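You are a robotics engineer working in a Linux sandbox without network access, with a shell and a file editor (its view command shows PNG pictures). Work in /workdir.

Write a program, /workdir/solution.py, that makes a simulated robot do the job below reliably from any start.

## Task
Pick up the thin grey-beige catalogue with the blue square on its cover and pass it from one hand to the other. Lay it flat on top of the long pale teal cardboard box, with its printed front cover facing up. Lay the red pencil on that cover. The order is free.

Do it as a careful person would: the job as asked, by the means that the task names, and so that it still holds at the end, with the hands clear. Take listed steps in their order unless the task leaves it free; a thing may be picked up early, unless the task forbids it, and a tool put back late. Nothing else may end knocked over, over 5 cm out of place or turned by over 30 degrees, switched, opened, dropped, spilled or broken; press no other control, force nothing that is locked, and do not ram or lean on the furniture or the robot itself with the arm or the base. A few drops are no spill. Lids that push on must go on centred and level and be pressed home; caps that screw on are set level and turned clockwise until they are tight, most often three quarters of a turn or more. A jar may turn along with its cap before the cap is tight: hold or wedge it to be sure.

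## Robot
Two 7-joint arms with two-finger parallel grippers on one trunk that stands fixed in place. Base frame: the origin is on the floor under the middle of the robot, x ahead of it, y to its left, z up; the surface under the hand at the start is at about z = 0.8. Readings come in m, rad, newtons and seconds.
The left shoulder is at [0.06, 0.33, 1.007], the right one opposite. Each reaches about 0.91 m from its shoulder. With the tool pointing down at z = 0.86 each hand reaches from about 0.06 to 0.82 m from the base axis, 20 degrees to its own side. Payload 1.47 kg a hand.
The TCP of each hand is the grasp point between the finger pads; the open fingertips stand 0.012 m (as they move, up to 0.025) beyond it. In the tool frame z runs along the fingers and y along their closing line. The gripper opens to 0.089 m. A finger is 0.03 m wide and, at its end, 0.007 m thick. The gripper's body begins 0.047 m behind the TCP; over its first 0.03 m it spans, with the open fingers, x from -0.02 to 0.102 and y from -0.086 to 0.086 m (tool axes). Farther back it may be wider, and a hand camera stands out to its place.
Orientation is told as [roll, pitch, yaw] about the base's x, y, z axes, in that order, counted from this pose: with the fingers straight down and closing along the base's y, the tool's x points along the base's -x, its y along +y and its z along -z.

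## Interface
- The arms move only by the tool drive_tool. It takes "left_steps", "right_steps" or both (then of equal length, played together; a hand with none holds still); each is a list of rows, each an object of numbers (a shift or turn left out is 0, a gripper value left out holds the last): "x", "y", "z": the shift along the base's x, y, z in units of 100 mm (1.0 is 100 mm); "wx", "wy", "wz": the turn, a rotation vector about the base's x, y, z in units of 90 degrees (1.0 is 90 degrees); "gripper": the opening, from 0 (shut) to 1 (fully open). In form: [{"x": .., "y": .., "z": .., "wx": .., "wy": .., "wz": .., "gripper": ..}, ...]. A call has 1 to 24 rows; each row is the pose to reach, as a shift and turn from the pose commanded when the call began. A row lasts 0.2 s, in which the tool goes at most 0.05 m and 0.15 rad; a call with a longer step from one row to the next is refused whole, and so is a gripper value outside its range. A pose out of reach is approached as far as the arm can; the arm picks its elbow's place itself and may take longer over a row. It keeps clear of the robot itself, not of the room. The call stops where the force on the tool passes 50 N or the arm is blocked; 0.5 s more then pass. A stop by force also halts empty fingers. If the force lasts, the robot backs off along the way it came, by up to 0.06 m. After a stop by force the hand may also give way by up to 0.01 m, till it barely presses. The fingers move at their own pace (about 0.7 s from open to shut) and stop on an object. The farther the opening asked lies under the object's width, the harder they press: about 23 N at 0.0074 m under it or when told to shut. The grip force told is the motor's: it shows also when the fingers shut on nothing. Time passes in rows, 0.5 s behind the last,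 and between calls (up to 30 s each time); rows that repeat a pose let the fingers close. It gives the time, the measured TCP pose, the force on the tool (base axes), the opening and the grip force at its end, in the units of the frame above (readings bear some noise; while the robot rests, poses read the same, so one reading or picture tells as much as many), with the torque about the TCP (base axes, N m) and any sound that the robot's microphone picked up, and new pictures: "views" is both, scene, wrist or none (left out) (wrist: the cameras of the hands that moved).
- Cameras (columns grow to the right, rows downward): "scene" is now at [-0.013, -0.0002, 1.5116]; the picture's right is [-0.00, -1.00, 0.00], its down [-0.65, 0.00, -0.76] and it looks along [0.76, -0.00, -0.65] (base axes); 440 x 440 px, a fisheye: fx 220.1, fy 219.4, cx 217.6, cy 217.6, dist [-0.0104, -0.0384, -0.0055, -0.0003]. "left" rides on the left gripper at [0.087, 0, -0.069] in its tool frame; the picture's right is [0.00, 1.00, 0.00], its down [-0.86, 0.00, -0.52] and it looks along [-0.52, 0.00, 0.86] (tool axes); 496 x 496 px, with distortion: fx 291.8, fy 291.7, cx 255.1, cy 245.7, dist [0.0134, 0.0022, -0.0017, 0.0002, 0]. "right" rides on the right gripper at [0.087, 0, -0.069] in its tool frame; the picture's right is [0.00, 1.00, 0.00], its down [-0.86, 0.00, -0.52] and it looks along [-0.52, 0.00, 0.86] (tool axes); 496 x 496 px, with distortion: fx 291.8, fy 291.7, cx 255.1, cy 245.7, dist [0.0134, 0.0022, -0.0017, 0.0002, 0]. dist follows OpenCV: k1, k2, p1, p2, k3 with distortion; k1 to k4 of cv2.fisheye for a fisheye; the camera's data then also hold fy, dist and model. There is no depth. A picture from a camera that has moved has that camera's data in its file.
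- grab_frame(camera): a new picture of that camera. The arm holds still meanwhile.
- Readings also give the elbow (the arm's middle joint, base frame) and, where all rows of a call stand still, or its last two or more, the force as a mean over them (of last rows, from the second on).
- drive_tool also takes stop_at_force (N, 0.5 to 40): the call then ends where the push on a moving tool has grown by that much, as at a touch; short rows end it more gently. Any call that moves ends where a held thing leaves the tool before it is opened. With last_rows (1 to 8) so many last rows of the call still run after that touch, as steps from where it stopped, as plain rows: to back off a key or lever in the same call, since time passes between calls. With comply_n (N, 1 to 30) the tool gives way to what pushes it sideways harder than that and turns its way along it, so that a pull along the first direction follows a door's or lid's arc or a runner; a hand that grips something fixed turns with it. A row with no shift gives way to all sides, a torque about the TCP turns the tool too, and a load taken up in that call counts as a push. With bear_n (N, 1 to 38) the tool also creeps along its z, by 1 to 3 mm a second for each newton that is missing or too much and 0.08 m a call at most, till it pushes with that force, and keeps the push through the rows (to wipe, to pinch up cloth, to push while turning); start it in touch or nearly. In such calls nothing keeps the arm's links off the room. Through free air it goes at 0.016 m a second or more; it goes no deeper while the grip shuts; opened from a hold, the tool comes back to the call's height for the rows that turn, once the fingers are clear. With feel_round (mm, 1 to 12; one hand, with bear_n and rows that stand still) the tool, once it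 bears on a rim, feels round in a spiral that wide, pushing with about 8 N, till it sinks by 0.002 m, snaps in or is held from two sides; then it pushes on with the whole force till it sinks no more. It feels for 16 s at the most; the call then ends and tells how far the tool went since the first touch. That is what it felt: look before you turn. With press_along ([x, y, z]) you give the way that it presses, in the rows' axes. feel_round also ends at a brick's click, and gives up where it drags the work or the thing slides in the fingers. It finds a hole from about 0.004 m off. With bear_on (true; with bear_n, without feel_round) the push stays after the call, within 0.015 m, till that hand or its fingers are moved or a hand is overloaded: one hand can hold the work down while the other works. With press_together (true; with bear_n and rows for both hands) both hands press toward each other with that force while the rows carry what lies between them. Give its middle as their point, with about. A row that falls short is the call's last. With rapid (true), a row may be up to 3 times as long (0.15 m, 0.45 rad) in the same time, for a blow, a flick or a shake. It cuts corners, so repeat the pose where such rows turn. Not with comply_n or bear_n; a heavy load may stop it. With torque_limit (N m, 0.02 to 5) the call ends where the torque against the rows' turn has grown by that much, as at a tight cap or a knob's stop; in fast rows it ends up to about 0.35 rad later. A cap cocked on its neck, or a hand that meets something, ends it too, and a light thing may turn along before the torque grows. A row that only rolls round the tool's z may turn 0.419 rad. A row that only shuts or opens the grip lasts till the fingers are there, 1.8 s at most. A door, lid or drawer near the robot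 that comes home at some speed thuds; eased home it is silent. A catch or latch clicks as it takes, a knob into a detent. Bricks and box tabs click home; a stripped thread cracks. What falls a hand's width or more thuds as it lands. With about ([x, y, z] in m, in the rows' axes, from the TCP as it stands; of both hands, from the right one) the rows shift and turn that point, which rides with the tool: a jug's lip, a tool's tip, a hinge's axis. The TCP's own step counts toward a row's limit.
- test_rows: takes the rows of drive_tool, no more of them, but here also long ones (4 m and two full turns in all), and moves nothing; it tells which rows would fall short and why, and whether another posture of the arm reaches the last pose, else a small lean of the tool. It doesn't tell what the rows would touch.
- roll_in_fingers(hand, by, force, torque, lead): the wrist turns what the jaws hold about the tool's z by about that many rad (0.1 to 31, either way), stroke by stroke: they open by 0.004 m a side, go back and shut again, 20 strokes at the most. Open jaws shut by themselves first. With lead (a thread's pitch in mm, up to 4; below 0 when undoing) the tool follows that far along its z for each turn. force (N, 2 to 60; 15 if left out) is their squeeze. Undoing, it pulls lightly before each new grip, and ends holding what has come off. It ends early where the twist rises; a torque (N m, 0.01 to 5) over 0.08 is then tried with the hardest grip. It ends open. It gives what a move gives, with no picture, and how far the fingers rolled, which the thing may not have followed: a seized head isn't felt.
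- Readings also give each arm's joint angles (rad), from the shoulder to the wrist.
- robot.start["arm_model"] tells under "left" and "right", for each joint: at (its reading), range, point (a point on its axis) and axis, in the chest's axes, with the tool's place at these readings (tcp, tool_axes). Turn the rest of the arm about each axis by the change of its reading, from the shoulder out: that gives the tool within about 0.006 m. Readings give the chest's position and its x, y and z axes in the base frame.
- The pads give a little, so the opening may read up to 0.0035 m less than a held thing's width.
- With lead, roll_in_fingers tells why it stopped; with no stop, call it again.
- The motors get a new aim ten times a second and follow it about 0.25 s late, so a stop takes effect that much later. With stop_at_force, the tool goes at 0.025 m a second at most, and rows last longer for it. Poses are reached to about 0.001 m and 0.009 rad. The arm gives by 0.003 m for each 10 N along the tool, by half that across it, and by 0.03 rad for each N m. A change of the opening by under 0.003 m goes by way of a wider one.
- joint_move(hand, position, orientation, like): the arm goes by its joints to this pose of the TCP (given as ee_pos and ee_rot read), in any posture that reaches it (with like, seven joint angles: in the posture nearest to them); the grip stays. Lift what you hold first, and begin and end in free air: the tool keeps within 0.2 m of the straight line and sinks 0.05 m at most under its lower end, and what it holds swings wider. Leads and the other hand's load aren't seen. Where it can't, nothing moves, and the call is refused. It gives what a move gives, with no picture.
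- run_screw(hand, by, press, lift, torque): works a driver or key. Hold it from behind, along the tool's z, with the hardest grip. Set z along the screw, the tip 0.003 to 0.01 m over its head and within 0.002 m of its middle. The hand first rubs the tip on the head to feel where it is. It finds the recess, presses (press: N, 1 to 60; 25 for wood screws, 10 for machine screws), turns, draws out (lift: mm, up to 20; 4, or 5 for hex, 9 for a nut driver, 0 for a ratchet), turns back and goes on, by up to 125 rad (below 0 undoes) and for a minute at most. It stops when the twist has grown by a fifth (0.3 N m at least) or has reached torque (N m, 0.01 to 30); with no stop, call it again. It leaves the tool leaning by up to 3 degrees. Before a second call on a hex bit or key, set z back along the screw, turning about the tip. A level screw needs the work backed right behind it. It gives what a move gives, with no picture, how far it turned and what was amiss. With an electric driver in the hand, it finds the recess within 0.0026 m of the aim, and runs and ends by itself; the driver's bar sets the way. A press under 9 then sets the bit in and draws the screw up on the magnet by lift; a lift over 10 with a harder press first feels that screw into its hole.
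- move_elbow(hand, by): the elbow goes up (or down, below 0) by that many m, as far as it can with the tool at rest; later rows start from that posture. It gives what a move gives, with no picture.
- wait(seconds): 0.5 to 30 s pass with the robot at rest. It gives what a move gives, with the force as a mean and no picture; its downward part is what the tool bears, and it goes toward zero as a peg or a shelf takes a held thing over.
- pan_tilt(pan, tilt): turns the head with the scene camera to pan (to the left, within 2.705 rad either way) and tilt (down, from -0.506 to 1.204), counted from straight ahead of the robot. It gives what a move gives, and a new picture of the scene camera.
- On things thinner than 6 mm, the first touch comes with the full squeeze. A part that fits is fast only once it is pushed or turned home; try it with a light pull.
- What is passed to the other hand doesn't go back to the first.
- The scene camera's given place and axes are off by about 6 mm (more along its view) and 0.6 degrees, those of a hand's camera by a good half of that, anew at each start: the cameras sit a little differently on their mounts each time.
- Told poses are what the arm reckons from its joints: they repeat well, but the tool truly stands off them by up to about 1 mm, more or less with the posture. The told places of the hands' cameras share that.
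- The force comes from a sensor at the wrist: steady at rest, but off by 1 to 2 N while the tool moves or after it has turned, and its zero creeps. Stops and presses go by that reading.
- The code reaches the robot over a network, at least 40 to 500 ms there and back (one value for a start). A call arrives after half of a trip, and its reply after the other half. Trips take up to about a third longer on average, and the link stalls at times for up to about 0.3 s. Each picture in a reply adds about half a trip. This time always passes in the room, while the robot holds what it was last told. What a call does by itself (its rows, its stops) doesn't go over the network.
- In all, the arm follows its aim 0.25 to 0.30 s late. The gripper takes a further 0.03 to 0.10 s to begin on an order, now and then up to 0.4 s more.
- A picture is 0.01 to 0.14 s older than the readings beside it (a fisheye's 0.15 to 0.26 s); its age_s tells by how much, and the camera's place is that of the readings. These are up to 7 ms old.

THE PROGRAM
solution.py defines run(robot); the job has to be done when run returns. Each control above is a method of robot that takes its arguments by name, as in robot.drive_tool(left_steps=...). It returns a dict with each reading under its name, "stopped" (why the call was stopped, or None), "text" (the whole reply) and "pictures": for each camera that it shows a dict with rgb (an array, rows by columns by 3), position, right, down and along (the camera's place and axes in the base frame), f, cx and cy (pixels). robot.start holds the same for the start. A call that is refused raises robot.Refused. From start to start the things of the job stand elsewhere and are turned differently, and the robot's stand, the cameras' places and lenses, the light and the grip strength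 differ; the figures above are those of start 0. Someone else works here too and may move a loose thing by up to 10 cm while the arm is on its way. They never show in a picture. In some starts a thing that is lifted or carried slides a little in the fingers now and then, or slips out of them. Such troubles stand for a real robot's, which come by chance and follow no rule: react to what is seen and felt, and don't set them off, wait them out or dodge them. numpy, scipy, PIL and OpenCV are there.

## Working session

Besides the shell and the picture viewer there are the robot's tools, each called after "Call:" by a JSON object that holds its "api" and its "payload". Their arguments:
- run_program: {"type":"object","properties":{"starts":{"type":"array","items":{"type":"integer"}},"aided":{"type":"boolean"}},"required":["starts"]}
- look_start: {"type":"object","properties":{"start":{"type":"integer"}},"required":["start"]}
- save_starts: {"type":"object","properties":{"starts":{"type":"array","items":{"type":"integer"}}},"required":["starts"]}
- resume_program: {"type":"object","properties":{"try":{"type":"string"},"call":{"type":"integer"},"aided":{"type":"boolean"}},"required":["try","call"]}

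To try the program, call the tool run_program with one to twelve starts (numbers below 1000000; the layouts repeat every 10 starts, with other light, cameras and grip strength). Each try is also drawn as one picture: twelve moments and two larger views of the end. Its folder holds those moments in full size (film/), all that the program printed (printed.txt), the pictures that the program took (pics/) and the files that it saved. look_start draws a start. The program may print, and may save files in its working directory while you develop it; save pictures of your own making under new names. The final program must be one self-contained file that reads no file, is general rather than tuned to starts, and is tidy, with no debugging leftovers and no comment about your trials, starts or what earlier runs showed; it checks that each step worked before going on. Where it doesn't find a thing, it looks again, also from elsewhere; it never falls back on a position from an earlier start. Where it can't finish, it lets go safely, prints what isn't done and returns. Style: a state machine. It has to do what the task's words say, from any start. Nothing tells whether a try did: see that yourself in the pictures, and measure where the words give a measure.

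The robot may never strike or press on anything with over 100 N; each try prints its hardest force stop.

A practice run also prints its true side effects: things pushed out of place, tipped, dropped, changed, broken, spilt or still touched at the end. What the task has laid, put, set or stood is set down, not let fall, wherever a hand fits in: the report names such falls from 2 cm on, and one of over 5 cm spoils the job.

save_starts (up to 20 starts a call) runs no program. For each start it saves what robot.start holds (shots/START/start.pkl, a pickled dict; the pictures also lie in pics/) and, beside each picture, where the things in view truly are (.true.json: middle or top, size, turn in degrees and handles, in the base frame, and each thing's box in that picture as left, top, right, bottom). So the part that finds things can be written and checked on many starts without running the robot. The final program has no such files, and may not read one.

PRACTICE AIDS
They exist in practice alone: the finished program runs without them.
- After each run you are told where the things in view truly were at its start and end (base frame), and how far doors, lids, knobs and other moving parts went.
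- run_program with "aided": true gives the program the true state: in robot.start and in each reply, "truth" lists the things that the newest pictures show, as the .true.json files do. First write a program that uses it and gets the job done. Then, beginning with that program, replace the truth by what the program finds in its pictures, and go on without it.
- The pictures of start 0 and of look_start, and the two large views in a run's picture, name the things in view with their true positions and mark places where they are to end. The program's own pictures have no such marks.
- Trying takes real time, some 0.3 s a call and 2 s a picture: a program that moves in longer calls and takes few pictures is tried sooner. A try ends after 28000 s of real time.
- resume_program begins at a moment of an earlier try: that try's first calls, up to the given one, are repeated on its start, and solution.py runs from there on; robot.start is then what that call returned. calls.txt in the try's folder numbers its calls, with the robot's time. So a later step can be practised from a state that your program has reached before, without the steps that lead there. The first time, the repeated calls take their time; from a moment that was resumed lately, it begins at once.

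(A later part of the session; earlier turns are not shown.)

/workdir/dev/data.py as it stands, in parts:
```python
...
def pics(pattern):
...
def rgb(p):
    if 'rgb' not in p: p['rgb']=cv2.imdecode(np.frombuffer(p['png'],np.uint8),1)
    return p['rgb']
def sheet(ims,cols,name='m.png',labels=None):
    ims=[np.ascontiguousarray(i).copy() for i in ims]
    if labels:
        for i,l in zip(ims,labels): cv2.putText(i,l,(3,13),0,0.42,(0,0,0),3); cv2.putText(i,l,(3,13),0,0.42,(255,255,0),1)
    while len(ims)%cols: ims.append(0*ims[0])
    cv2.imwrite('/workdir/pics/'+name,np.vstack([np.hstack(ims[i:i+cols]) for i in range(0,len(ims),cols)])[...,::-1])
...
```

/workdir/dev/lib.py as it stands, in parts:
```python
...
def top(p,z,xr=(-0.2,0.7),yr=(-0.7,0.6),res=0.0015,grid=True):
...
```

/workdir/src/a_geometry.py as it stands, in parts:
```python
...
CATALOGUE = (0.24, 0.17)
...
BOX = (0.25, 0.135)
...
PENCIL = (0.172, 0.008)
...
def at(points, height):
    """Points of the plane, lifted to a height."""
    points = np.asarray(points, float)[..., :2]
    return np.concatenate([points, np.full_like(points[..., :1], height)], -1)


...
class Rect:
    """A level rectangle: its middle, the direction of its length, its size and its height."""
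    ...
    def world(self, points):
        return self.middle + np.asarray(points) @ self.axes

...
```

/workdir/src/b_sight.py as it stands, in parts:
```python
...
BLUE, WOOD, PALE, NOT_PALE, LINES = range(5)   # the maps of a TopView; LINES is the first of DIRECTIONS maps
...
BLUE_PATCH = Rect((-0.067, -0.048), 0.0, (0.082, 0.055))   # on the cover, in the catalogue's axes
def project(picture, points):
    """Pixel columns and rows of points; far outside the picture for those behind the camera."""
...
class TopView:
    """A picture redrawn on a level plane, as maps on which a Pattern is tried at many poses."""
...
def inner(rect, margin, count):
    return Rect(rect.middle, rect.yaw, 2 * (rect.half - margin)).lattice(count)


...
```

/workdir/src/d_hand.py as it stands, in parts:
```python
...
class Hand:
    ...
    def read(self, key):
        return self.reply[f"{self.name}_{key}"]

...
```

```bash
cd /workdir; cat src/c_plan.py src/d_hand.py
```

```text
# ------------------------------------------------------------------ planning

BACK_OFF = 0.06                  # a level hand starts and ends this far behind its hold
GOOD_BITE, LEAST_BITE = 0.028, 0.014
TAKING_SIDE = radians(35)        # the end that the left hand takes, seen from the right hand


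def right_arm_fits(tcp, heading):
    """Whether the level right arm clears the robot there and on its way in, with joints to spare."""
    shoulder = SHOULDER["right"][:2]
    for point in (tcp, tcp - BACK_OFF * unit(heading)):
        wrist = point - WRIST * unit(heading)
        camera = point + CAMERA[2] * unit(heading) + 0.1 * unit(heading - pi / 2)
        bearing = np.arctan2(*(wrist - shoulder)[::-1])
        if not (norm(wrist - shoulder) > 0.185 and bearing - heading > radians(16)
                and norm(wrist - HEAD_POLE) > 0.095 and norm(camera - shoulder) > 0.085
                and norm(wrist - SHOULDER["left"][:2]) > 0.26):
            return False
    return True


def side_grasps(catalogue, support):
    """Level holds for the right hand on what juts over the support: (worth, TCP, heading), best first."""
    grasps = []
    line = np.arange(-0.16, 0.0, 0.001)[:, None]
    fingertip = np.array([(TIP, 0.015), (TIP, 0.0), (TIP, -0.015)])
    body = np.array([(-0.047, side) for side in np.linspace(-0.102, 0.04, 12)])
    for heading in radians(np.arange(-30, 76, 5)):
        if abs(wrap(catalogue.yaw - heading - TAKING_SIDE, pi)) > radians(72):
            continue
        axes = np.array([unit(heading), unit(heading + pi / 2)])
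        for offset in np.arange(-0.04, 0.041, 0.01):
            way = catalogue.middle + offset * axes[1] + line * axes[0]
            entry = way[np.argmax(catalogue.distance(way) < 0)]
            for depth in np.arange(0.04, LEAST_BITE - 0.001, -0.002):
                tcp = entry + (depth - TIP) * axes[0]
                if (support.distance(tcp + fingertip @ axes).min() > 0.005
                        and support.distance(tcp + body @ axes).min() > 0.012
                        and catalogue.distance(tcp + body @ axes).min() > 0.01):
                    if right_arm_fits(tcp, heading):
                        lever = norm(entry + depth / 2 * axes[0] - catalogue.middle)
                        askew = abs(wrap(heading - catalogue.yaw, pi / 2))
                        worth = min(depth / lever, 0.36) - 0.8 * abs(offset) - 0.03 * abs(heading) - 0.05 * askew
                        grasps.append((worth, tcp, heading))
                    break
    return sorted(grasps, key=lambda grasp: -grasp[0])


def slide_goal(catalogue, table, box, pencil):
    """The place at the table's edge, still well supported, from which the catalogue is best taken."""
    edge = table.middle[0] - table.half[0]
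    best, best_worth = None, -np.inf
    for y in np.arange(-0.2, 0.001, 0.02):
        for inset in (0.04, 0.055, 0.07):
            goal = catalogue.placed((edge + inset, y))
            shift = goal.middle - catalogue.middle
            swept = np.concatenate([catalogue.lattice(13) + part * shift for part in np.linspace(0.1, 1, 10)])
            room = min(0.02, box.distance(catalogue.lattice(13)).min())
            grasps = side_grasps(goal, table) if box.distance(swept).min() > room - 0.003 else []
            if grasps:
                worth = grasps[0][0] - 0.5 * norm(shift) + 0.5 * inset
                if pencil is not None and pencil.distance(swept).min() < 0.015:
                    worth -= 0.1
                if worth > best_worth:
                    best, best_worth = goal, worth
    return best


def left_grasps(catalogue):
    """Level holds for the left hand on the end that the catalogue's length points to: (slant, TCP, heading)."""
    for slant in radians([0, 10, 20, 30]):
        outward = catalogue.yaw + slant
        tcp = catalogue.world((catalogue.half[0], 0)) - 0.014 * unit(outward)
        spans = [norm(tcp + back * unit(outward) - SHOULDER["left"][:2]) for back in (WRIST, WRIST + BACK_OFF)]
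        if outward < radians(122) and 0.24 < min(spans) and max(spans) < 0.61:
            yield slant, tcp, outward - pi


def meeting_places(grip, box, height):
    """Poses of the catalogue, near the box, at which both hands can hold it; best first."""
    places = []
    for dx in np.arange(-0.06, 0.121, 0.02):
        for dy in np.arange(-0.2, 0.081, 0.02):
            for heading in radians(np.arange(0, 76, 3)):
                place = Rect(box.middle + (dx, dy), heading - grip.turn, CATALOGUE, height + THICKNESS / 2)
                if right_arm_fits(*grip.hand(place)) and norm(place.middle - SHOULDER["left"][:2]) > 0.24:
                    for slant, _, _ in left_grasps(place):
                        cost = np.hypot(1.5 * dx, dy) + 0.1 * slant + 0.04 * abs(place.yaw - pi / 2)
                        places.append((cost, place))
                        break
    return [place for _, place in sorted(places, key=lambda entry: entry[0])]


def laying_pose(grip, box):
    """The catalogue along the box, jutting out just enough to leave the lower finger room."""
    centred = Rect(box.middle, box.yaw, CATALOGUE, BOX_TOP + THICKNESS)
    tcp, heading = grip.hand(centred)
    fingertip = [tcp + TIP * unit(heading) + side * unit(heading + pi / 2) for side in (-0.015, 0.015)]
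    return centred.placed(box.world((box.half[0] + 0.012 - box.local(fingertip)[:, 0].min(), 0)))


def viewpoint(hand, target, offset, yaw):
    """The tool's pose that shows `target` clear of the fingers, from about target + offset."""
    clear = np.array([-np.sin(radians(21)), 0.0, np.cos(radians(21))])
    camera = target + offset
    for _ in range(60):
        sight = (target - camera) / norm(target - camera)
        axis = np.cross(down(yaw) @ clear, sight)
        axes = Rotation.from_rotvec(axis / np.sinc(np.arcsin(norm(axis)) / pi)).as_matrix() @ down(yaw)
        tcp = camera - axes @ CAMERA
        arm = tcp - WRIST * axes[:, 2] - SHOULDER[hand]
        if norm(arm) < 0.62:
            break
        camera = camera - 0.005 * at(arm, 0) / norm(arm[:2])
    return tcp, axes


# ------------------------------------------------------------------ motion

class Setback(Exception):
    """A step did not work as planned."""


# Where each hand waits, out of the head's view of the things: TCP, yaw and joint angles.
PARK = {"left": ((0.38, 0.42, 1.10), radians(60), (0.6, -0.65, -0.6, 2.1, -0.35, 1.6, -2.0)),
        "right": ((0.33, -0.42, 1.08), 0.0, (0.95, -1.05, -0.68, 2.25, -0.6, 1.8, -2.7))}
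# The right hand turns between pointing down and level on the line between these two.
RIGHT_UPRIGHT = (np.array([0.40, -0.15, 1.05]), down(0))
RIGHT_LEVEL = (np.array([0.20, -0.10, 0.95]), level(radians(5), "right"))


class Hand:
    """One arm and its gripper; keeps track of the commanded pose, which rows are counted from."""

    def __init__(self, robot, name):
        self.robot, self.name, self.reply = robot, name, robot.start
        self.adopt_measured_pose()

    def read(self, key):
        return self.reply[f"{self.name}_{key}"]

    def measured_pose(self):
        return np.array(self.read("ee_pos")), Rotation.from_euler("xyz", self.read("ee_rot")).as_matrix() @ TOOL_DOWN

    def adopt_measured_pose(self):
        self.tcp, self.axes = self.measured_pose()

    @property
    def heading(self):
        return np.arctan2(self.axes[1, 2], self.axes[0, 2])

    @property
    def is_level(self):
        return self.axes[2, 2] > -0.5

    def row(self, tcp, axes, part=1.0):
        turn = Rotation.from_matrix(axes @ self.axes.T).as_rotvec()
        values = part * np.r_[(np.asarray(tcp) - self.tcp) * 10, turn / (pi / 2)]
        return dict(zip(("x", "y", "z", "wx", "wy", "wz"), map(float, values)))

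    def drive(self, rows, **options):
        """Play rows; tells whether they ran to their end."""
        self.reply = self.robot.drive_tool(**{f"{self.name}_steps": rows}, **options)
        whole = not self.reply["stopped"] and "out of reach" not in self.reply["text"]
        if not whole:
            self.adopt_measured_pose()
        return whole

    def attempt(self, tcp, axes=None, opening=None, step=0.04, turn=0.12, **options):
        """Go straight toward a pose; tells whether the hand got there."""
        tcp, axes = np.array(tcp, float), self.axes if axes is None else axes
        grip = {} if opening is None else {"gripper": opening}
        angle = Rotation.from_matrix(axes @ self.axes.T).magnitude()
        count = max(1, int(np.ceil(max(norm(tcp - self.tcp) / step, angle / turn))))
        while count:
            batch = min(count, 24)
            if not self.drive([{**self.row(tcp, axes, (i + 1) / count), **grip} for i in range(batch)], **options):
                return False
            rotation = Rotation.from_matrix(axes @ self.axes.T).as_rotvec() * batch / count
            self.tcp = self.tcp + (tcp - self.tcp) * batch / count
            self.axes = Rotation.from_rotvec(rotation).as_matrix() @ self.axes
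            count -= batch
        tcp, axes = self.measured_pose()
        if norm(tcp - self.tcp) > 0.002:
            self.tcp = tcp
        if Rotation.from_matrix(axes @ self.axes.T).magnitude() > 0.022:
            self.axes = axes
        return True

    def move(self, tcp, axes=None, **options):
        if not self.attempt(tcp, axes, **options):
            raise Setback(f"the {self.name} hand was stopped: {self.reply['stopped'] or 'out of reach'}")

    def feel(self, tcp, force, step=0.005):
        """Creep toward a point until something is touched; tells how much of the way is left."""
        self.attempt(tcp, step=step, stop_at_force=force)
        return norm(self.tcp - tcp)

    def reaches(self, *poses):
        rows = [self.row(*pose) for pose in poses]
        return "fall short" not in self.robot.test_rows(**{f"{self.name}_steps": rows})["text"]

    def grip(self, opening):
        self.drive([{"gripper": opening}])

    def holds(self, thickness):
        """Whether the fingers, as they are now, press on something that thick."""
        self.drive([{}])
        return abs(self.read("gripper_width") - thickness) < 0.0045 and self.read("grasp_force") > 3

    def picture(self):
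        return self.robot.grab_frame(camera=self.name)["pictures"][self.name]

    def rise(self, height):
        """Go up; a stop as the fingers come off something does not end the move."""
        for _ in range(3):
            if self.tcp[2] > height - 0.003 or self.attempt(at(self.tcp, height)):
                break

    def back_off(self):
        self.attempt(self.tcp - BACK_OFF * self.axes[:, 2], step=0.015)

    def park(self):
        """Bring the empty hand up and aside, into the posture from which all its moves are planned."""
        tcp, yaw, joints = PARK[self.name]
        self.rise(min(self.tcp[2] + 0.1, 1.05) if self.is_level else 1.0)
        if self.name == "right" and self.is_level:
            self.attempt(at(RIGHT_LEVEL[0], max(self.tcp[2], RIGHT_LEVEL[0][2])), RIGHT_LEVEL[1])
            self.attempt(*RIGHT_UPRIGHT)
        there = self.attempt(tcp, down(yaw), opening=1.0)
        if not there or abs(np.subtract(self.read("joint angles"), joints)).max() > 0.5:
            self.reply = self.robot.joint_move(hand=self.name, position=list(tcp),
                                               orientation=[0.0, 0.0, float(yaw)], like=list(joints))
            self.adopt_measured_pose()
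```

```bash
cd /workdir; cat src/e_job.py; cat dev/rec.py
```

```text
# ------------------------------------------------------------------ the job

CARRY = 0.955        # at this height the knuckles of a level hand clear the box
MAX_SETBACKS = 8
HEAD_VIEWS = [(0.0, 1.1), (-0.4, 1.0), (0.4, 1.0), (0.0, 0.8)]
VIEW_SHIFTS = np.array([(0, 0, 0), (0.05, 0.05, 0), (-0.04, 0.06, 0.01), (0.04, -0.05, 0.01)])


class Job:
    """A state machine: each state is a method that returns the next one, or raises Setback."""

    def __init__(self, robot):
        self.robot = robot
        self.left, self.right = Hand(robot, "left"), Hand(robot, "right")
        self.table = self.box = self.catalogue = self.pencil = self.grip = None
        self.passed = False
        self.slides = self.pushes = 0

    def run(self):
        state, setbacks = self.survey, 0
        for _ in range(25):
            if state is None:
                return
            try:
                state = state()
            except (Setback, self.robot.Refused) as why:
                print(f"{state.__name__}: {why}")
                return

    # ---- looking

    def head_picture(self, pan=0.0, tilt=1.1):
        return self.robot.pan_tilt(pan=pan, tilt=tilt)["pictures"]["scene"]

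    def glance(self, find, name):
        """Find a thing roughly, with the head."""
        for view in HEAD_VIEWS:
            thing = find(self.head_picture(*view))
            if thing is not None:
                return thing
        raise Setback(f"the {name} is not to be seen")

    def examine(self, hand, thing, offset, yaw, find, name):
        """Look at a thing closely with a hand's camera, from one place after another."""
        for shift in VIEW_SHIFTS:
            hand.attempt(*viewpoint(hand.name, at(thing.middle, thing.top), offset + shift, yaw), opening=1.0)
            picture = hand.picture()
            found = find(picture)
            if found is not None:
                return found, picture
        raise Setback(f"the {name} is not where it was")

    # ---- states

    def survey(self):
        self.right.park()
        self.left.park()
        box = self.glance(find_box, "box")
        box, picture = self.examine(self.left, box, (0.0, 0.0, 0.34), 0.0, find_box, "box")
        self.box = box.facing(pi / 2)
        self.table = find_table(picture, [self.box])
        self.left.park()
        return self.locate

    def locate(self):
        self.catalogue = self.glance(lambda picture: find_catalogue(picture, TABLE + THICKNESS), "catalogue")
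        self.pencil = find_pencil(self.head_picture(), TABLE)
        self.right.move(*RIGHT_UPRIGHT)
        self.right.move(*RIGHT_LEVEL, opening=0.4)
        return self.pick

    def pick(self):
        right, top = self.right, self.catalogue.top

        def find(picture):
            return find_catalogue(picture, top)

        catalogue, picture = self.examine(self.left, self.catalogue, (0.0, 0.1, 0.34), 0.0, find, "catalogue")
        self.catalogue = catalogue
        self.table = find_table(picture, [self.box, catalogue]) or self.table
        wanted = GOOD_BITE if self.slides < 2 else LEAST_BITE
        height = top - 0.002
        grasps = [grasp for grasp in side_grasps(catalogue, self.table) if bite(catalogue, *grasp[1:]) > wanted - 0.002]
        for _, tcp, heading in grasps[:25]:
            axes = level(heading, "right", dip=radians(4))
            before = tcp - (bite(catalogue, tcp, heading) + 0.02) * unit(heading)
            way = [at(before, height + 0.09), at(before, height), at(tcp, height), at(tcp, CARRY)]
            if right.reaches(*[(point, axes) for point in way]):
                break
        else:
            return self.slide
        right.move(way[0], axes)
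        right.move(way[1] + 0.04 * UP)
        for point in way[1:3]:
            short = right.feel(point, force=4, step=0.01)
            seen = find(self.left.picture())
            if short > 0.008 or seen is None or not seen.agrees(catalogue, 0.008):
                right.move(at(before, right.tcp[2]), step=0.015)
                right.move(way[0])
                self.catalogue = seen or catalogue
                return self.pick
        if short > 0:
            right.move(right.tcp - 0.003 * axes[:, 2])
        right.grip(0.0)
        if not right.holds(THICKNESS):
            raise Setback("the right hand did not get hold of the catalogue")
        self.grip = Grip(seen.facing(heading + TAKING_SIDE), right.tcp, heading)
        self.left.park()
        right.move(right.tcp + 0.04 * UP, level(heading, "right"), step=0.012)
        return self.carry

    def slide(self):
        right = self.right
        self.slides += 1
        self.left.park()
        right.move(*RIGHT_LEVEL)
        right.move(*RIGHT_UPRIGHT)
        top = self.catalogue.top
        catalogue, _ = self.examine(right, self.catalogue, (0.0, 0.0, 0.32), 0.0,
                                    lambda picture: find_catalogue(picture, top), "catalogue")
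        goal = slide_goal(catalogue, self.table, self.box, self.pencil)
        if goal is None:
            raise Setback("there is no way to slide the catalogue to the edge")
        touch = at(catalogue.middle, top + TIP)
        right.move(touch + 0.03 * UP, down(0), opening=0.0)
        right.feel(touch - 0.005 * UP, force=3)
        if abs(right.tcp[2] - touch[2]) > 0.004:
            raise Setback("the fingers did not come down on the catalogue")
        shift = at(goal.middle - catalogue.middle, 0)
        shift *= 1 + 0.007 / max(norm(shift), 0.007)
        count = int(np.clip(norm(shift) / 0.005, 4, 20))
        right.drive([right.row(right.tcp + shift, right.axes, max(0, i - 2) / count) for i in range(count + 3)], bear_n=9)
        right.adopt_measured_pose()
        right.rise(0.95)
        right.move(*RIGHT_UPRIGHT, opening=0.4)
        right.move(*RIGHT_LEVEL)
        self.catalogue = goal
        return self.pick

    def carry(self):
        right = self.right
        right.move(at(right.tcp, CARRY), step=0.025)
        for place in meeting_places(self.grip, self.box, CARRY)[:25]:
            tcp, heading = self.grip.hand(place)
            axes = level(heading, "right")
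            if right.reaches((at(tcp, CARRY), axes), (at(tcp - BACK_OFF * unit(heading), CARRY), axes)):
                break
        else:
            raise Setback("the hands cannot meet")
        right.move(at(tcp, CARRY), axes, step=0.025, turn=0.08)
        if not right.holds(THICKNESS):
            raise Setback("the catalogue slipped out of the right hand")
        return self.hand_over

    def hand_over(self):
        left, right = self.left, self.right
        expected = self.grip.catalogue(right.tcp, right.heading)
        catalogue, _ = self.examine(left, expected, (0.0, 0.04, 0.3), 0.0,
                                    lambda picture: find_catalogue(picture, expected.top), "catalogue")
        catalogue = catalogue.facing(expected.yaw)
        self.grip = Grip(catalogue, right.tcp, right.heading)
        self.head_picture()
        left.park()
        for _, tcp, heading in left_grasps(catalogue):
            axes, tcp = level(heading, "left"), at(tcp, right.tcp[2] - 0.002)
            way = [tcp - 0.08 * axes[:, 2] + 0.05 * UP, tcp - BACK_OFF * axes[:, 2], tcp]
            if left.reaches(*[(point, axes) for point in way]):
                break
        else:
            return self.carry
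        left.move(way[0], axes)
        left.move(way[1], opening=0.55)
        self.head_picture()
        left.picture()
        if left.feel(tcp, force=4, step=0.01) > 0.008:
            raise Setback("the left hand met the catalogue's edge")
        left.grip(0.0)
        if not left.holds(THICKNESS):
            raise Setback("the left hand did not get hold of the catalogue")
        right.grip(0.5)
        self.passed = True
        self.grip = Grip(catalogue, left.tcp, heading)
        right.back_off()
        right.park()
        return self.lay

    def lay(self):
        left, right = self.left, self.right
        rest = BOX_TOP + THICKNESS / 2

        def hover(height):
            tcp, heading = self.grip.hand(laying_pose(self.grip, self.box))
            left.move(at(tcp, left.tcp[2]), level(heading, "left"), step=0.025, turn=0.08)
            left.move(at(tcp, height), step=0.02)

        hover(rest + 0.03)
        expected = self.grip.catalogue(left.tcp, left.heading)
        catalogue, picture = self.examine(right, expected, (-0.04, -0.14, 0.3), radians(45),
                                          lambda picture: find_catalogue(picture, expected.top), "catalogue")
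        self.grip = Grip(catalogue.facing(expected.yaw), left.tcp, left.heading)
        box = find_box(picture, catalogue, self.box)
        self.box = box.facing(pi / 2)
        hover(rest + 0.015)
        left.feel(at(left.tcp, rest - 0.006), force=2, step=0.002)
        if abs(left.tcp[2] - rest) > 0.005:
            raise Setback("the catalogue did not come to rest on the box")
        right.picture()
        left.grip(0.23)
        left.back_off()
        right.park()
        left.park()
        return self.centre

    def centre(self):
        left = self.left
        catalogue, picture = self.examine(left, self.box, (0.0, 0.0, 0.34), 0.0,
                                          lambda picture: find_catalogue(picture, BOX_TOP + THICKNESS), "catalogue")
        self.catalogue = catalogue
        self.box = (find_box(picture, catalogue, self.box) or self.box).facing(pi / 2)
        error = catalogue.local(self.box.middle)
        side = np.argmax(abs(error))
        if abs(error[side]) < 0.012 or self.pushes >= 4:
            left.park()
            return self.pick_pencil
        self.pushes += 1
        way = np.sign(error[side]) * catalogue.axes[side]
        contact = catalogue.middle - (catalogue.half[side] + 0.007) * way
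        height = BOX_TOP + 0.003 + TIP
        axes = down(wrap(np.arctan2(way[1], way[0]) + pi / 2, pi, radians(80)))
        left.move(at(contact - 0.015 * way, 0.96), axes, opening=0.0)
        left.move(at(left.tcp, height + 0.02))
        if left.feel(at(left.tcp, height), force=3) < 0.003:
            left.feel(at(contact + abs(error[side]) * way, height), force=8)
            left.move(left.tcp - at(0.01 * way, 0))
        left.rise(1.0)
        return self.centre

    def pick_pencil(self):
        right = self.right

        def find(picture):
            return find_pencil(picture, TABLE)

        pencil, _ = self.examine(right, self.glance(find, "pencil"), (-0.03, 0.0, 0.28), 0.0, find, "pencil")
        for _ in range(4):
            height = pencil.top - PENCIL[1] + TIP + 0.0015
            right.move(at(pencil.middle, height + 0.08), down(wrap(pencil.yaw, pi, radians(-60))), opening=0.45)
            seen = find(right.picture())
            if seen is None:
                return self.pick_pencil
            still, pencil = seen.agrees(pencil, 0.008), seen
            if still:
                break
        right.move(at(pencil.middle, height + 0.03))
        right.feel(at(pencil.middle, height), force=4)
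        find(right.picture())
        right.grip(0.0)
        if not right.holds(PENCIL[1]):
            right.grip(0.45)
            right.park()
            return self.pick_pencil
        return self.lay_pencil

    def lay_pencil(self):
        right, cover = self.right, self.catalogue
        rest = cover.top + TIP + 0.001
        right.move(at(right.tcp, rest + 0.04), step=0.03)
        right.picture()
        right.move(at(cover.middle, rest + 0.04), down(wrap(cover.yaw, pi, -pi / 2)), step=0.03)
        right.picture()
        if not right.holds(PENCIL[1]):
            raise Setback("the pencil slipped out of the fingers")
        right.move(at(right.tcp, rest + 0.012))
        right.feel(at(right.tcp, rest - 0.004), force=1.5, step=0.002)
        right.grip(0.3)
        right.park()
        return self.inspect

    def inspect(self):
        catalogue, picture = self.examine(self.left, self.box, (0.0, 0.0, 0.34), 0.0,
                                          lambda picture: find_catalogue(picture, BOX_TOP + THICKNESS), "catalogue")
        find_box(picture, catalogue, self.box)
        find_pencil(picture, catalogue.top)
        self.left.park()
        self.head_picture()
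        print("done")


def run(robot):
    Job(robot).run()


# ---- practice-only recorder ----
import sys as _sys, pickle as _pickle, traceback as _tb, time as _time
_inner_run = run
TRUTH = globals().get('TRUTH', {}); CALLS = globals().get('CALLS', [])
class _Rec:
    def __init__(s, robot):
        s.r = robot; s.start = robot.start; s.Refused = robot.Refused; s.pics = []; s.prev = {}; s.n = 0; s.events = []
        s.note('start', {}, robot.start, '')
    def note(s, name, kw, r, where):
        if name == 'test_rows':
            if 'fall short' in r['text']: print('   #%d %s TEST %s' % (s.n, where, r['text'][:150]))
            return
        line = ''
        for t in r.get('truth') or []:
            for k in ('catalogue', 'box lid', 'pencil'):
                if t['name'].endswith(k):
                    TRUTH[k] = t
                    if k == 'box lid': TRUTH.setdefault('box0', t['centre'][0])
                    v = (*t['centre'], t['yaw'], t['tilt']); o = s.prev.get(k)
                    if o is None or max(abs(a - b) for a, b in zip(v[:3], o[:3])) > 0.0015 or abs(v[3] - o[3]) > 1 or abs(v[4] - o[4]) > 1:
                        line += ' %s %s %.0f t%d' % (k, t['centre'], t['yaw'], t['tilt']); s.prev[k] = v
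        if 'clock' in r:
            for h in ('left', 'right'):
                if h + '_steps' in kw or kw.get('hand') == h:
                    print('   #%d t%.0f %s %s p%s r%s q%s F%s T%s w%.4f g%.0f %s' % (s.n, r['clock'], where, h[0].upper(), [round(v, 3) for v in r[h + '_ee_pos']], [round(v, 2) for v in r[h + '_ee_rot']], [round(v, 1) for v in r[h + '_joint angles']], r[h + '_contact_force'], r[h + '_ft_torque'], r[h + '_gripper_width'], r[h + '_grasp_force'], 'STOP ' + r['stopped'][8:80] if r['stopped'] else ''))
            for l in r['text'].split('\n'):
                if not l.startswith(('left_', 'right_', 'clock', 'chest', 'head', 'left joints', 'right joints', 'stopped')): print('   #%d TEXT %s' % (s.n, l[:200]))
        for h in ('left', 'right'):
            if h + '_elbow' in r and r[h + '_elbow'][2] < 1.0: print('   #%d LOW ELBOW' % s.n, h, r[h + '_elbow'])
        if line: print('   #%d TRUE%s' % (s.n, line))
        for c, p in (r.get('pictures') or {}).items():
            p['uid'] = len(s.pics)
            q = {k: v for k, v in p.items() if k != 'rgb'}
            q.update(png=cv2.imencode('.png', np.ascontiguousarray(p['rgb']))[1].tobytes(), cam=c, n=s.n, where=where, truth=dict(TRUTH),
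                     read={k: v for k, v in r.items() if k not in ('pictures', 'truth', 'text', 'arm_model')})
            s.pics.append(q)
            if where: print('   #%d %s PIC %s uid %d' % (s.n, where, c, p['uid']))
    def __getattr__(s, name):
        f = getattr(s.r, name)
        def g(**kw):
            fr = _sys._getframe(); where = '?'
            while fr:
                if fr.f_back and fr.f_back.f_code.co_name == 'run' and 'state' in fr.f_back.f_locals: where = fr.f_code.co_name; break
                fr = fr.f_back
            if s.n > 420: raise SystemExit('CALL CAP')
            s.n += 1; r = f(**kw); s.note(name, kw, r, where); return r
        return g
def run(robot):
    out = _sys.stdout; f = open('log.txt', 'w'); _sys.stdout = f; rec = _Rec(robot); t0 = _time.process_time()
    try: _inner_run(rec)
    except BaseException: _tb.print_exc(file=f)
    _sys.stdout = out; f.close()
    _pickle.dump({'pics': rec.pics, 'calls': CALLS}, open('recs.pkl', 'wb'))
    L = [l.rstrip() for l in open('log.txt') if not l.startswith('   #')]
    print(' | '.join(L[-4:])[-300:], 'cpu %.0f' % (_time.process_time() - t0))
```

```bash
cd /workdir/dev; cat data.py lib.py vt.py truthsight.py ev.sh; ls; ls /workdir/runs 2>/dev/null | head -80
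```

```text
import glob,pickle,numpy as np,cv2
def pics(pattern):
    out=[]
    for d in sorted(glob.glob('/workdir/runs/'+pattern)):
        try: r=pickle.load(open(d+'/recs.pkl','rb'))
        except Exception: continue
        for p in r['pics']:
            p['run']=d.split('/')[-1]; p['calls']=[(c[0],c[2]) for c in r['calls'] if c[1]==p.get('uid')]
            for k in ['position','right','down','along','dist']: p[k]=np.array(p[k])
            out.append(p)
    return out
def rgb(p):
    if 'rgb' not in p: p['rgb']=cv2.imdecode(np.frombuffer(p['png'],np.uint8),1)
    return p['rgb']
def sheet(ims,cols,name='m.png',labels=None):
    ims=[np.ascontiguousarray(i).copy() for i in ims]
    if labels:
        for i,l in zip(ims,labels): cv2.putText(i,l,(3,13),0,0.42,(0,0,0),3); cv2.putText(i,l,(3,13),0,0.42,(255,255,0),1)
    while len(ims)%cols: ims.append(0*ims[0])
    cv2.imwrite('/workdir/pics/'+name,np.vstack([np.hstack(ims[i:i+cols]) for i in range(0,len(ims),cols)])[...,::-1])
from lib import project
def objview(p,t,ext=(0.17,0.135),res=0.00125,z=None):
    a=np.radians(t['yaw']); u=np.array([np.cos(a),np.sin(a)]); v=np.array([-u[1],u[0]])
    X,Y=np.meshgrid(np.arange(-ext[0],ext[0],res),np.arange(ext[1],-ext[1],-res))
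    Q=np.array(t['centre'][:2])+X[...,None]*u+Y[...,None]*v
    z=t['centre'][2]+t['size'][2]/2 if z is None else z
    U=project(p,np.dstack([Q,np.full_like(X,z)])).astype(np.float32)
    return cv2.remap(rgb(p),U[...,0],U[...,1],cv2.INTER_CUBIC)
import numpy as np, cv2, pickle, json
def project(p, P):
    P=np.asarray(P,float); d=P-np.asarray(p['position'])
    x=d@np.asarray(p['right']); y=d@np.asarray(p['down']); z=d@np.asarray(p['along'])
    k=p['dist']
    if p['model']=='fisheye':
        r=np.hypot(x,y)+1e-12; t=np.arctan2(r,z); t2=t*t
        td=t*(1+t2*(k[0]+t2*(k[1]+t2*(k[2]+t2*k[3]))))
        u,v=x/r*td,y/r*td; ok=t<1.3
    else:
        ok=z>0.01; z=np.maximum(z,0.01); a,b=x/z,y/z; r2=a*a+b*b; ok&=r2<2.5
        g=1+r2*(k[0]+r2*(k[1]+r2*k[4]))
        u=a*g+2*k[2]*a*b+k[3]*(r2+2*a*a); v=b*g+k[2]*(r2+2*b*b)+2*k[3]*a*b
    U=np.stack([u*p['f']+p['cx'],v*p['fy']+p['cy']],-1)
    U[~ok]=-1e4
    return U
def top(p,z,xr=(-0.2,0.7),yr=(-0.7,0.6),res=0.0015,grid=True):
    xs=np.arange(xr[1],xr[0],-res); ys=np.arange(yr[1],yr[0],-res)
    X,Y=np.meshgrid(xs,ys,indexing='ij')
    U=project(p,np.stack([X,Y,np.full_like(X,z)],-1)).astype(np.float32)
    im=cv2.remap(np.ascontiguousarray(p['rgb']),U[...,0],U[...,1],cv2.INTER_CUBIC)
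    if grid:
        for x in np.arange(np.ceil(xr[0]*10)/10,xr[1],0.1):
            r=int(round((xr[1]-x)/res)); im[r:r+1,::3]=(0,255,0); cv2.putText(im,'%.1f'%x,(0,r),0,0.4,(255,255,0))
        for y in np.arange(np.ceil(yr[0]*10)/10,yr[1],0.1):
            c=int(round((yr[1]-y)/res)); im[::3,c:c+1]=(0,255,0); cv2.putText(im,'%.1f'%y,(c,12),0,0.4,(255,255,0))
    return im
def load(s): return pickle.load(open(f'/workdir/shots/{s}/start.pkl','rb'))
def truth(s):
    T={}
    for c in ['scene','left','right']:
        for t in json.load(open(f'/workdir/shots/{s}/pics/000_{c}.true.json'))['things']: T[t['name']]=t
    return T
def loadpic(path):
    p=json.load(open(path.replace('.png','.json'))); p['rgb']=cv2.imread(path)[...,::-1].copy()
    for k in ['position','right','down','along','dist']: p[k]=np.array(p[k])
    return p
def save(n,im): cv2.imwrite('/workdir/pics/'+n,np.ascontiguousarray(im[...,::-1]))
import sys,time,warnings
from data import *
from multiprocessing import Pool
cv2.setNumThreads(1)
exec(open('/workdir/src/a_geometry.py').read()+open('/workdir/src/b_sight.py').read())
P=pics(sys.argv[1]); kinds=sys.argv[2].split(',')
def R(t,size): return Rect(t['centre'],radians(t['yaw']),size,t['centre'][2]+t['size'][2]/2)
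def jobs():
    for i,p in enumerate(P):
        T=p['truth']
        if not p['where'] or len(T)<3: continue
        w,c=p['where'],p['cam']
        if 'cat' in kinds and ((c=='scene' and w in('locate','hand_over','inspect')) or (c!='scene' and w in('pick','slide','lay','centre','inspect')) or (w=='hand_over' and c=='left' and p['along'][2]<-0.6)): yield 'cat',i
        if 'box' in kinds and w=='survey': yield 'box',i
        if 'track' in kinds and c!='scene' and w in('lay','centre','inspect'): yield 'track',i
        if 'pen' in kinds and (w in('pick_pencil','inspect') or (w=='locate' and c=='scene')): yield 'pen',i
        if 'tab' in kinds and c=='left' and w in('survey','pick'): yield 'tab',i
def do(j):
    k,i=j; p=P[i]; rgb(p); T=p['truth']; t0=time.time(); SCORES.clear()
    cat,box,pen=R(T['catalogue'],CATALOGUE),R(T['box lid'],BOX),R(T['pencil'],PENCIL); per=pi
    if k=='cat': t=cat; f=find_catalogue(p,cat.top); per=2*pi
    if k=='box': t=box; f=find_box(p)
    if k=='track':
        c=find_catalogue(p,cat.top) or cat; t=box; f=track_box(p,box,c)
    if k=='pen': t=pen; f=find_pencil(p,pen.top-0.008)
    if k=='tab':
        f=find_table(p,[box,cat]); t=Rect((T['box0']+0.41,0),0,(1,2))
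        if f: f=f.placed((f.world((-0.5,0))[0]+0.5,0))
    e=None if f is None else np.r_[1000*t.local(f.middle),np.degrees(wrap(f.yaw-t.yaw,per))]
    del p['rgb']
    return k,p['cam'],p['where'],p['run'],p['uid'],SCORES[-1],e,time.time()-t0
np.set_printoptions(precision=1,suppress=True)
with Pool(2) as pool: res=pool.map(do,list(jobs()))
G={}
for r in res: G.setdefault(r[:3],[]).append(r)
for g,rs in G.items():
    E=np.array([r[6] for r in rs if r[6] is not None]); S=np.array([r[5] for r in rs])
    print(g,len(rs),'miss',len(rs)-len(E),'score %.2f %.2f %.2f'%(S.min(),np.median(S),S.max()),*(['mean',E.mean(0),'sd',E.std(0),'max',abs(E).max(0)] if len(E) else []),'%.1fs'%np.mean([r[7] for r in rs]))
    lim=22 if g[1]=='scene' else 12
    bad=[r for r in rs if r[6] is None or abs(r[6][:2]).max()>lim or abs(r[6][2])>4]
    for r in bad[:int(sys.argv[3]) if len(sys.argv)>3 else 4]: print('     ',r[3],r[4],'%.2f'%r[5],r[6])
# ---- practice-only: sight from the truth ----
TRUTH = {}
CALLS = []
def _true(key, size, top, picture, name, args):
    CALLS.append((name, picture.get('uid'), args))
    t = TRUTH[key]
    z = t['foot_top_z'][1]
    if abs(z - top) > 0.02 or (t['tilt'] > 8 and key != 'pencil'): return None
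    return Rect(t['centre'], radians(t['yaw']), size, top)
def find_catalogue(picture, top): return _true('catalogue', CATALOGUE, top, picture, 'catalogue', top)
def find_box(picture, hidden=None, near=None): return _true('box lid', BOX, BOX_TOP, picture, 'box', None)
def find_pencil(picture, z): return _true('pencil', PENCIL, z + 0.008, picture, 'pencil', z)
def find_table(picture, things):
    CALLS.append(('table', picture.get('uid'), None))
    return Rect((TRUTH['box0'] - 0.09 + 0.5, 0), 0.0, (1.0, 2.0), TABLE)

# ev.sh RUN from to : compact log
sed -n "${2:-1},${3:-999}p" $(ls -d /workdir/runs/$1* | head -1)/log.txt | grep -v ' PIC ' | sed 's/ q\[[^]]*\]//; s/, / /g; s/^ *//' | cut -c1-${4:-170}
base.py
data.py
e.py
ev.sh
kin.py
last.sh
lib.py
mont.py
pipe.py
rec.py
st.py
t1.py
t2.py
t3.py
truthsight.py
vt.py
002_start0
003_start0
004_start0
005_start0
006_start0
007_start0
008_start0
009_start0
010_start0
011_start1
011_start2
011_start3
011_start4
011_start5
011_start6
011_start7
011_start8
011_start9
012_start2
013_start2
014_start1
015_start11
015_start13
015_start2
016_start10
016_start11
016_start14
016_start15
016_start16
016_start17
016_start18
016_start19
016_start2
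016_start23
```

```bash
cd /workdir/dev; cat > t4.py <<'E'
from data import *
from lib import top
P=[p for p in pics('016_*') if p['where']=='survey' and p['cam']=='left']
ims=[];L=[]
for p in P:
    rgb(p); ims.append(top(p,0.8,xr=(0.0,0.6),yr=(-0.2,0.5),res=0.002)); L.append(p['run']+' %.2f'%(p['truth']['box0']-0.09))
sheet(ims,4,labels=L)
E
python t4.py
```

```text
(no output)
```

View /workdir/pics/m.png

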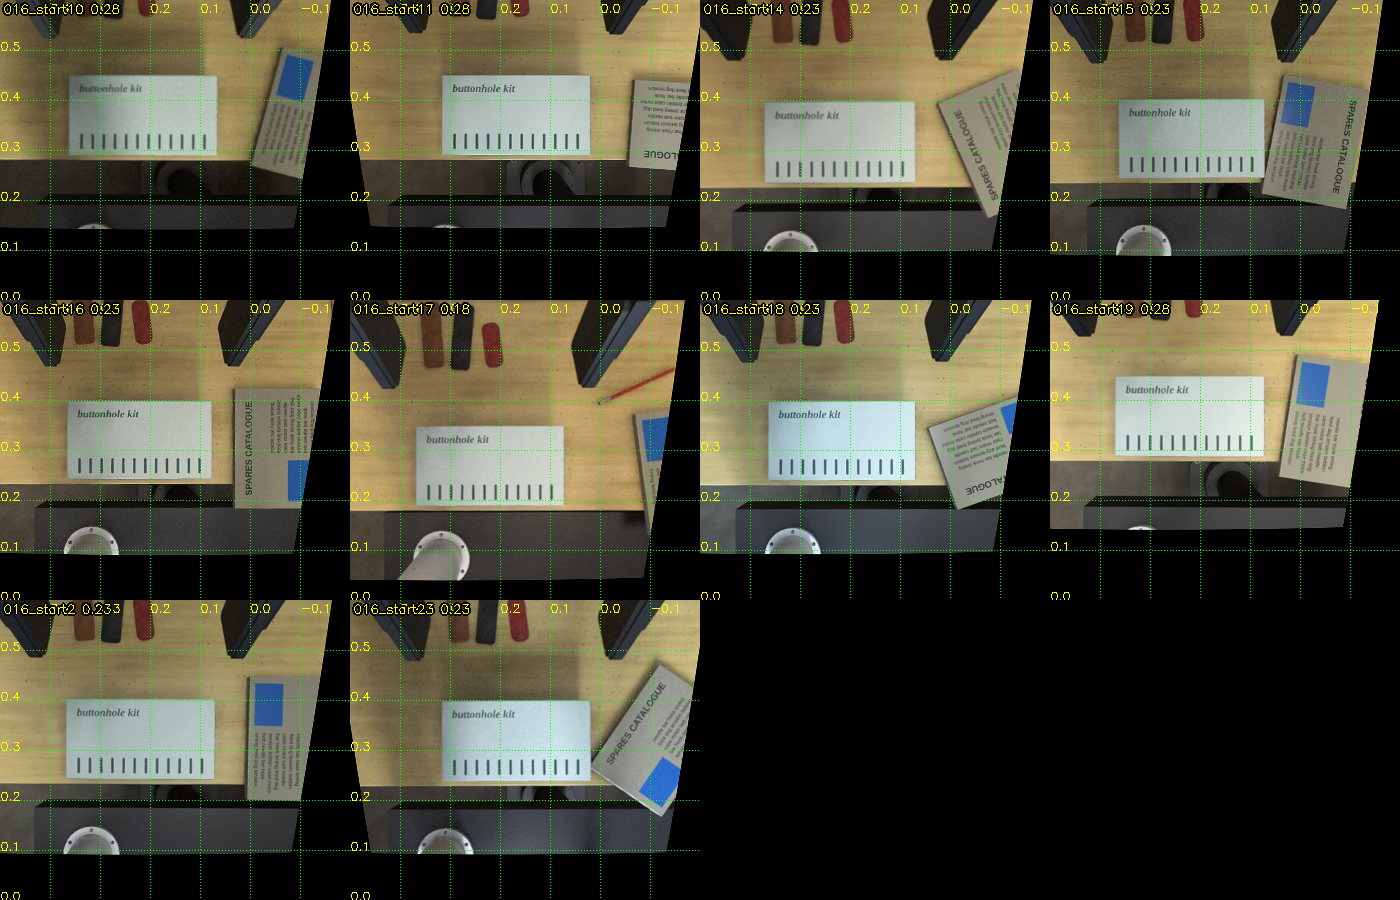

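```bash
cd /workdir/dev; cat > t5.py <<'E'
from data import *
exec(open('/workdir/src/a_geometry.py').read()+open('/workdir/src/b_sight.py').read())
P=[p for p in pics('016_*') if p['where'] in('survey',) and p['cam']=='left']
ims=[];L=[]
for p in P:
    rgb(p); v=TopView(p,0.8)
    im=(255*np.dstack([v.colours[WOOD],v.colours[PALE],v.colours[BLUE]])*v.seen[...,None]+40*(~v.seen[...,None])).astype(np.uint8)[:280,230:580][::-1,::-1]
    ims.append(im); L.append(p['run'])
    e=p['truth']['box0']-0.09
    X=v.points[...,0]; Y=v.points[...,1]
    a=v.seen&(X>e+0.17)&(X<e+0.22)&(Y>0.1)&(Y<0.35); b=v.seen&(X<e-0.005)&(X>e-0.03)&(Y>0.1)
    print(p['run'],'wood L',np.percentile(v.light[a],[5,50,95]).round(2),'W',np.percentile(v.warmth[a],[5,50,95]).round(2),'floor L',np.percentile(v.light[b],[5,50,95]).round(2),'W',np.percentile(v.warmth[b],[5,50,95]).round(2))
sheet(ims,4,labels=L)
E
python t5.py
```

```text
016_start10 wood L [4.35 4.53 4.71] W [0.38 0.5  0.54] floor L [2.99 3.8  3.97] W [0.14 0.24 0.3 ]
016_start11 wood L [4.54 4.66 4.81] W [0.42 0.49 0.54] floor L [3.54 4.11 4.24] W [0.06 0.32 0.34]
016_start14 wood L [4.68 4.84 5.02] W [0.47 0.52 0.56] floor L [2.79 4.27 4.52] W [0.09 0.2  0.47]
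016_start15 wood L [4.56 4.69 4.87] W [0.23 0.47 0.51] floor L [2.75 4.14 4.39] W [0.05 0.19 0.39]
016_start16 wood L [4.6  4.73 4.88] W [0.48 0.53 0.57] floor L [2.84 4.2  4.46] W [0.09 0.24 0.44]
016_start17 wood L [4.71 4.85 5.  ] W [0.47 0.51 0.55] floor L [4.09 4.21 4.4 ] W [0.11 0.15 0.31]
016_start18 wood L [4.73 4.9  5.09] W [0.29 0.33 0.37] floor L [3.06 4.42 4.7 ] W [-0.11 -0.04  0.21]
016_start19 wood L [4.95 5.05 5.2 ] W [0.42 0.46 0.5 ] floor L [3.73 4.48 4.74] W [0.06 0.17 0.18]
016_start2 wood L [4.75 4.86 5.02] W [0.16 0.41 0.45] floor L [2.73 4.24 4.54] W [0.01 0.11 0.33]
016_start23 wood L [4.38 4.53 4.68] W [0.31 0.38 0.43] floor L [2.96 4.16 4.43] W [-0.1   0.12  0.17]
```

View /workdir/pics/m.png

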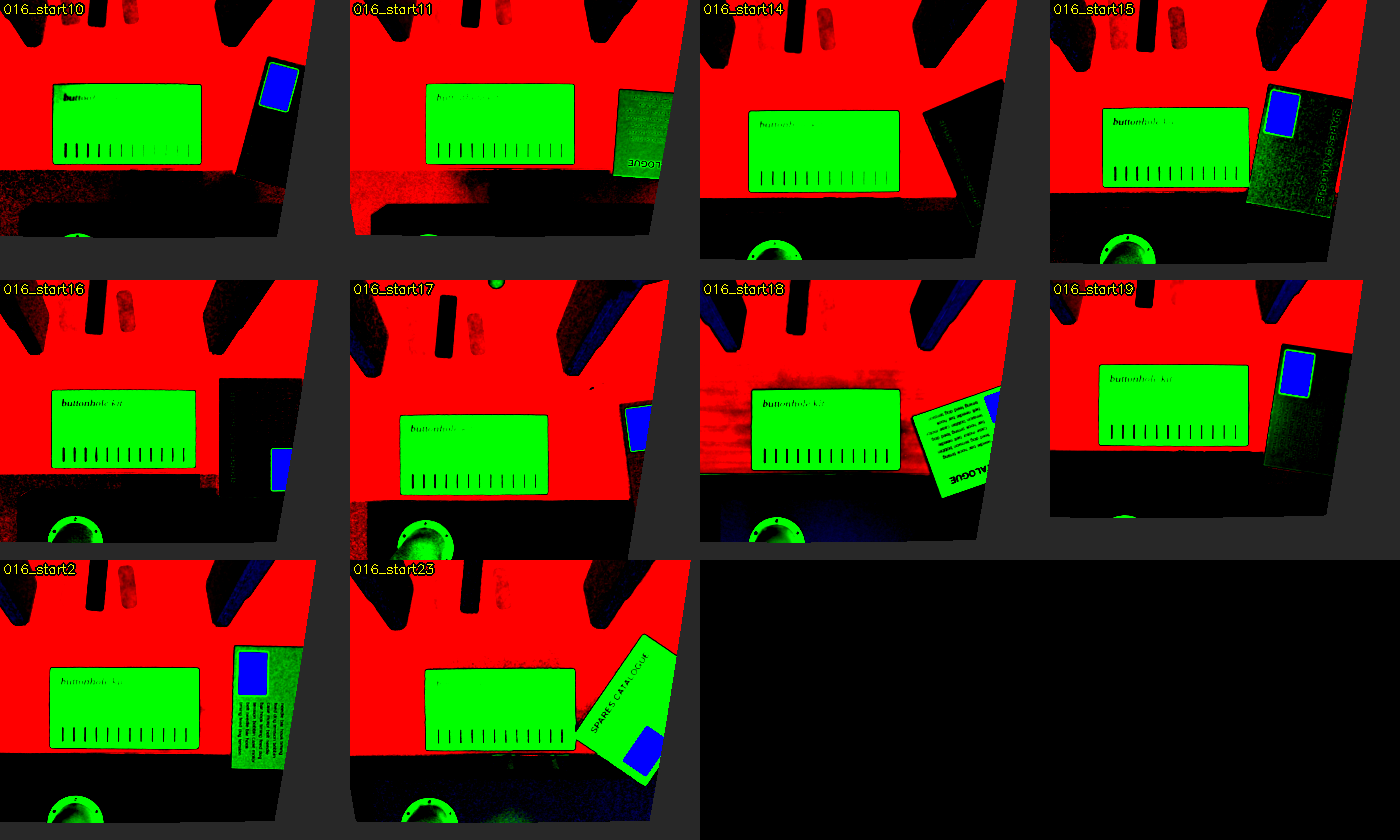

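```bash
cd /workdir/dev; cat > t5.py <<'E'
from data import *
exec(open('/workdir/src/a_geometry.py').read()+open('/workdir/src/b_sight.py').read())
def R(t,size): return Rect(t['centre'],radians(t['yaw']),size,t['centre'][2]+t['size'][2]/2)
P=[p for p in pics('01[456]_*') if p['where'] and len(p['truth'])==3]
G={}
for p in P:
    rgb(p); v=TopView(p,0.8); s=v.seen&(v.light>3.6)
    if s.sum()<100: continue
    ref=np.percentile(v.warmth[s],90); m=s&(v.warmth>ref-0.12)
    w=np.array([np.median(a[m]) for a in (v.light,v.warmth,v.redness)])
    T=p['truth']; cat,box,pen=R(T['catalogue'],CATALOGUE),R(T['box lid'],BOX),R(T['pencil'],PENCIL)
    def col(pts,z):
        c,r=project(p,at(pts,z)); ok=(c>1)&(r>1)&(c<p['rgb'].shape[1]-2)&(r<p['rgb'].shape[0]-2)
        if ok.mean()<0.7: return None
        x=np.log(p['rgb'][r[ok].astype(int),c[ok].astype(int)].astype(float)+8)
        return np.median(np.c_[x[:,1],x[:,0]-x[:,2],x[:,0]-x[:,1]],0)-w
    key=(p['cam']=='scene',p['where'])
    G.setdefault(key+('wood',),[]).append(np.r_[w,m.sum()/v.seen.sum()])
    if p['where'] in('survey','locate','pick','slide','centre','lay'):
        for n,c in (('cover',col(cat.world(inner(Rect((0.04,0.03),0,(0.14,0.1)),0.005,6)),cat.top)),('blue',col(cat.world(inner(BLUE_PATCH,0.01,6)),cat.top)),('box',col(inner(box,0.01,6),box.top) if cat.top<0.83 else None)):
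            if c is not None: G.setdefault(key+(n,),[]).append(c)
    del p['rgb']
np.set_printoptions(precision=2,suppress=True)
for k in sorted(G,key=lambda k:(k[2],k[0],k[1])):
    a=np.array(G[k]); print(k,len(a),a.min(0),np.median(a,0),a.max(0))
E
python t5.py
```

```text
Traceback (most recent call last):
  File "/workdir/dev/t5.py", line 4, in <module>
    P=[p for p in pics('01[456]_*') if p['where'] and len(p['truth'])==3]
                  ~~~~^^^^^^^^^^^^^
  File "/workdir/dev/data.py", line 7, in pics
    for p in r['pics']:
             ~^^^^^^^^
TypeError: list indices must be integers or slices, not str
```

```bash
cd /workdir/dev; sed -i "s/01\[456\]_\*/01[56]_*/" t5.py; python t5.py 2>&1 | tail -60
```

```text
(no output)
```

```bash
cd /workdir/dev; python - <<'E'
from data import *
P=pics('016_start2')
print(len(P), P[3]['truth'].keys(), P[3]['where'])
E
```

```text
25 dict_keys(['catalogue', 'box lid', 'box0', 'pencil']) survey
```

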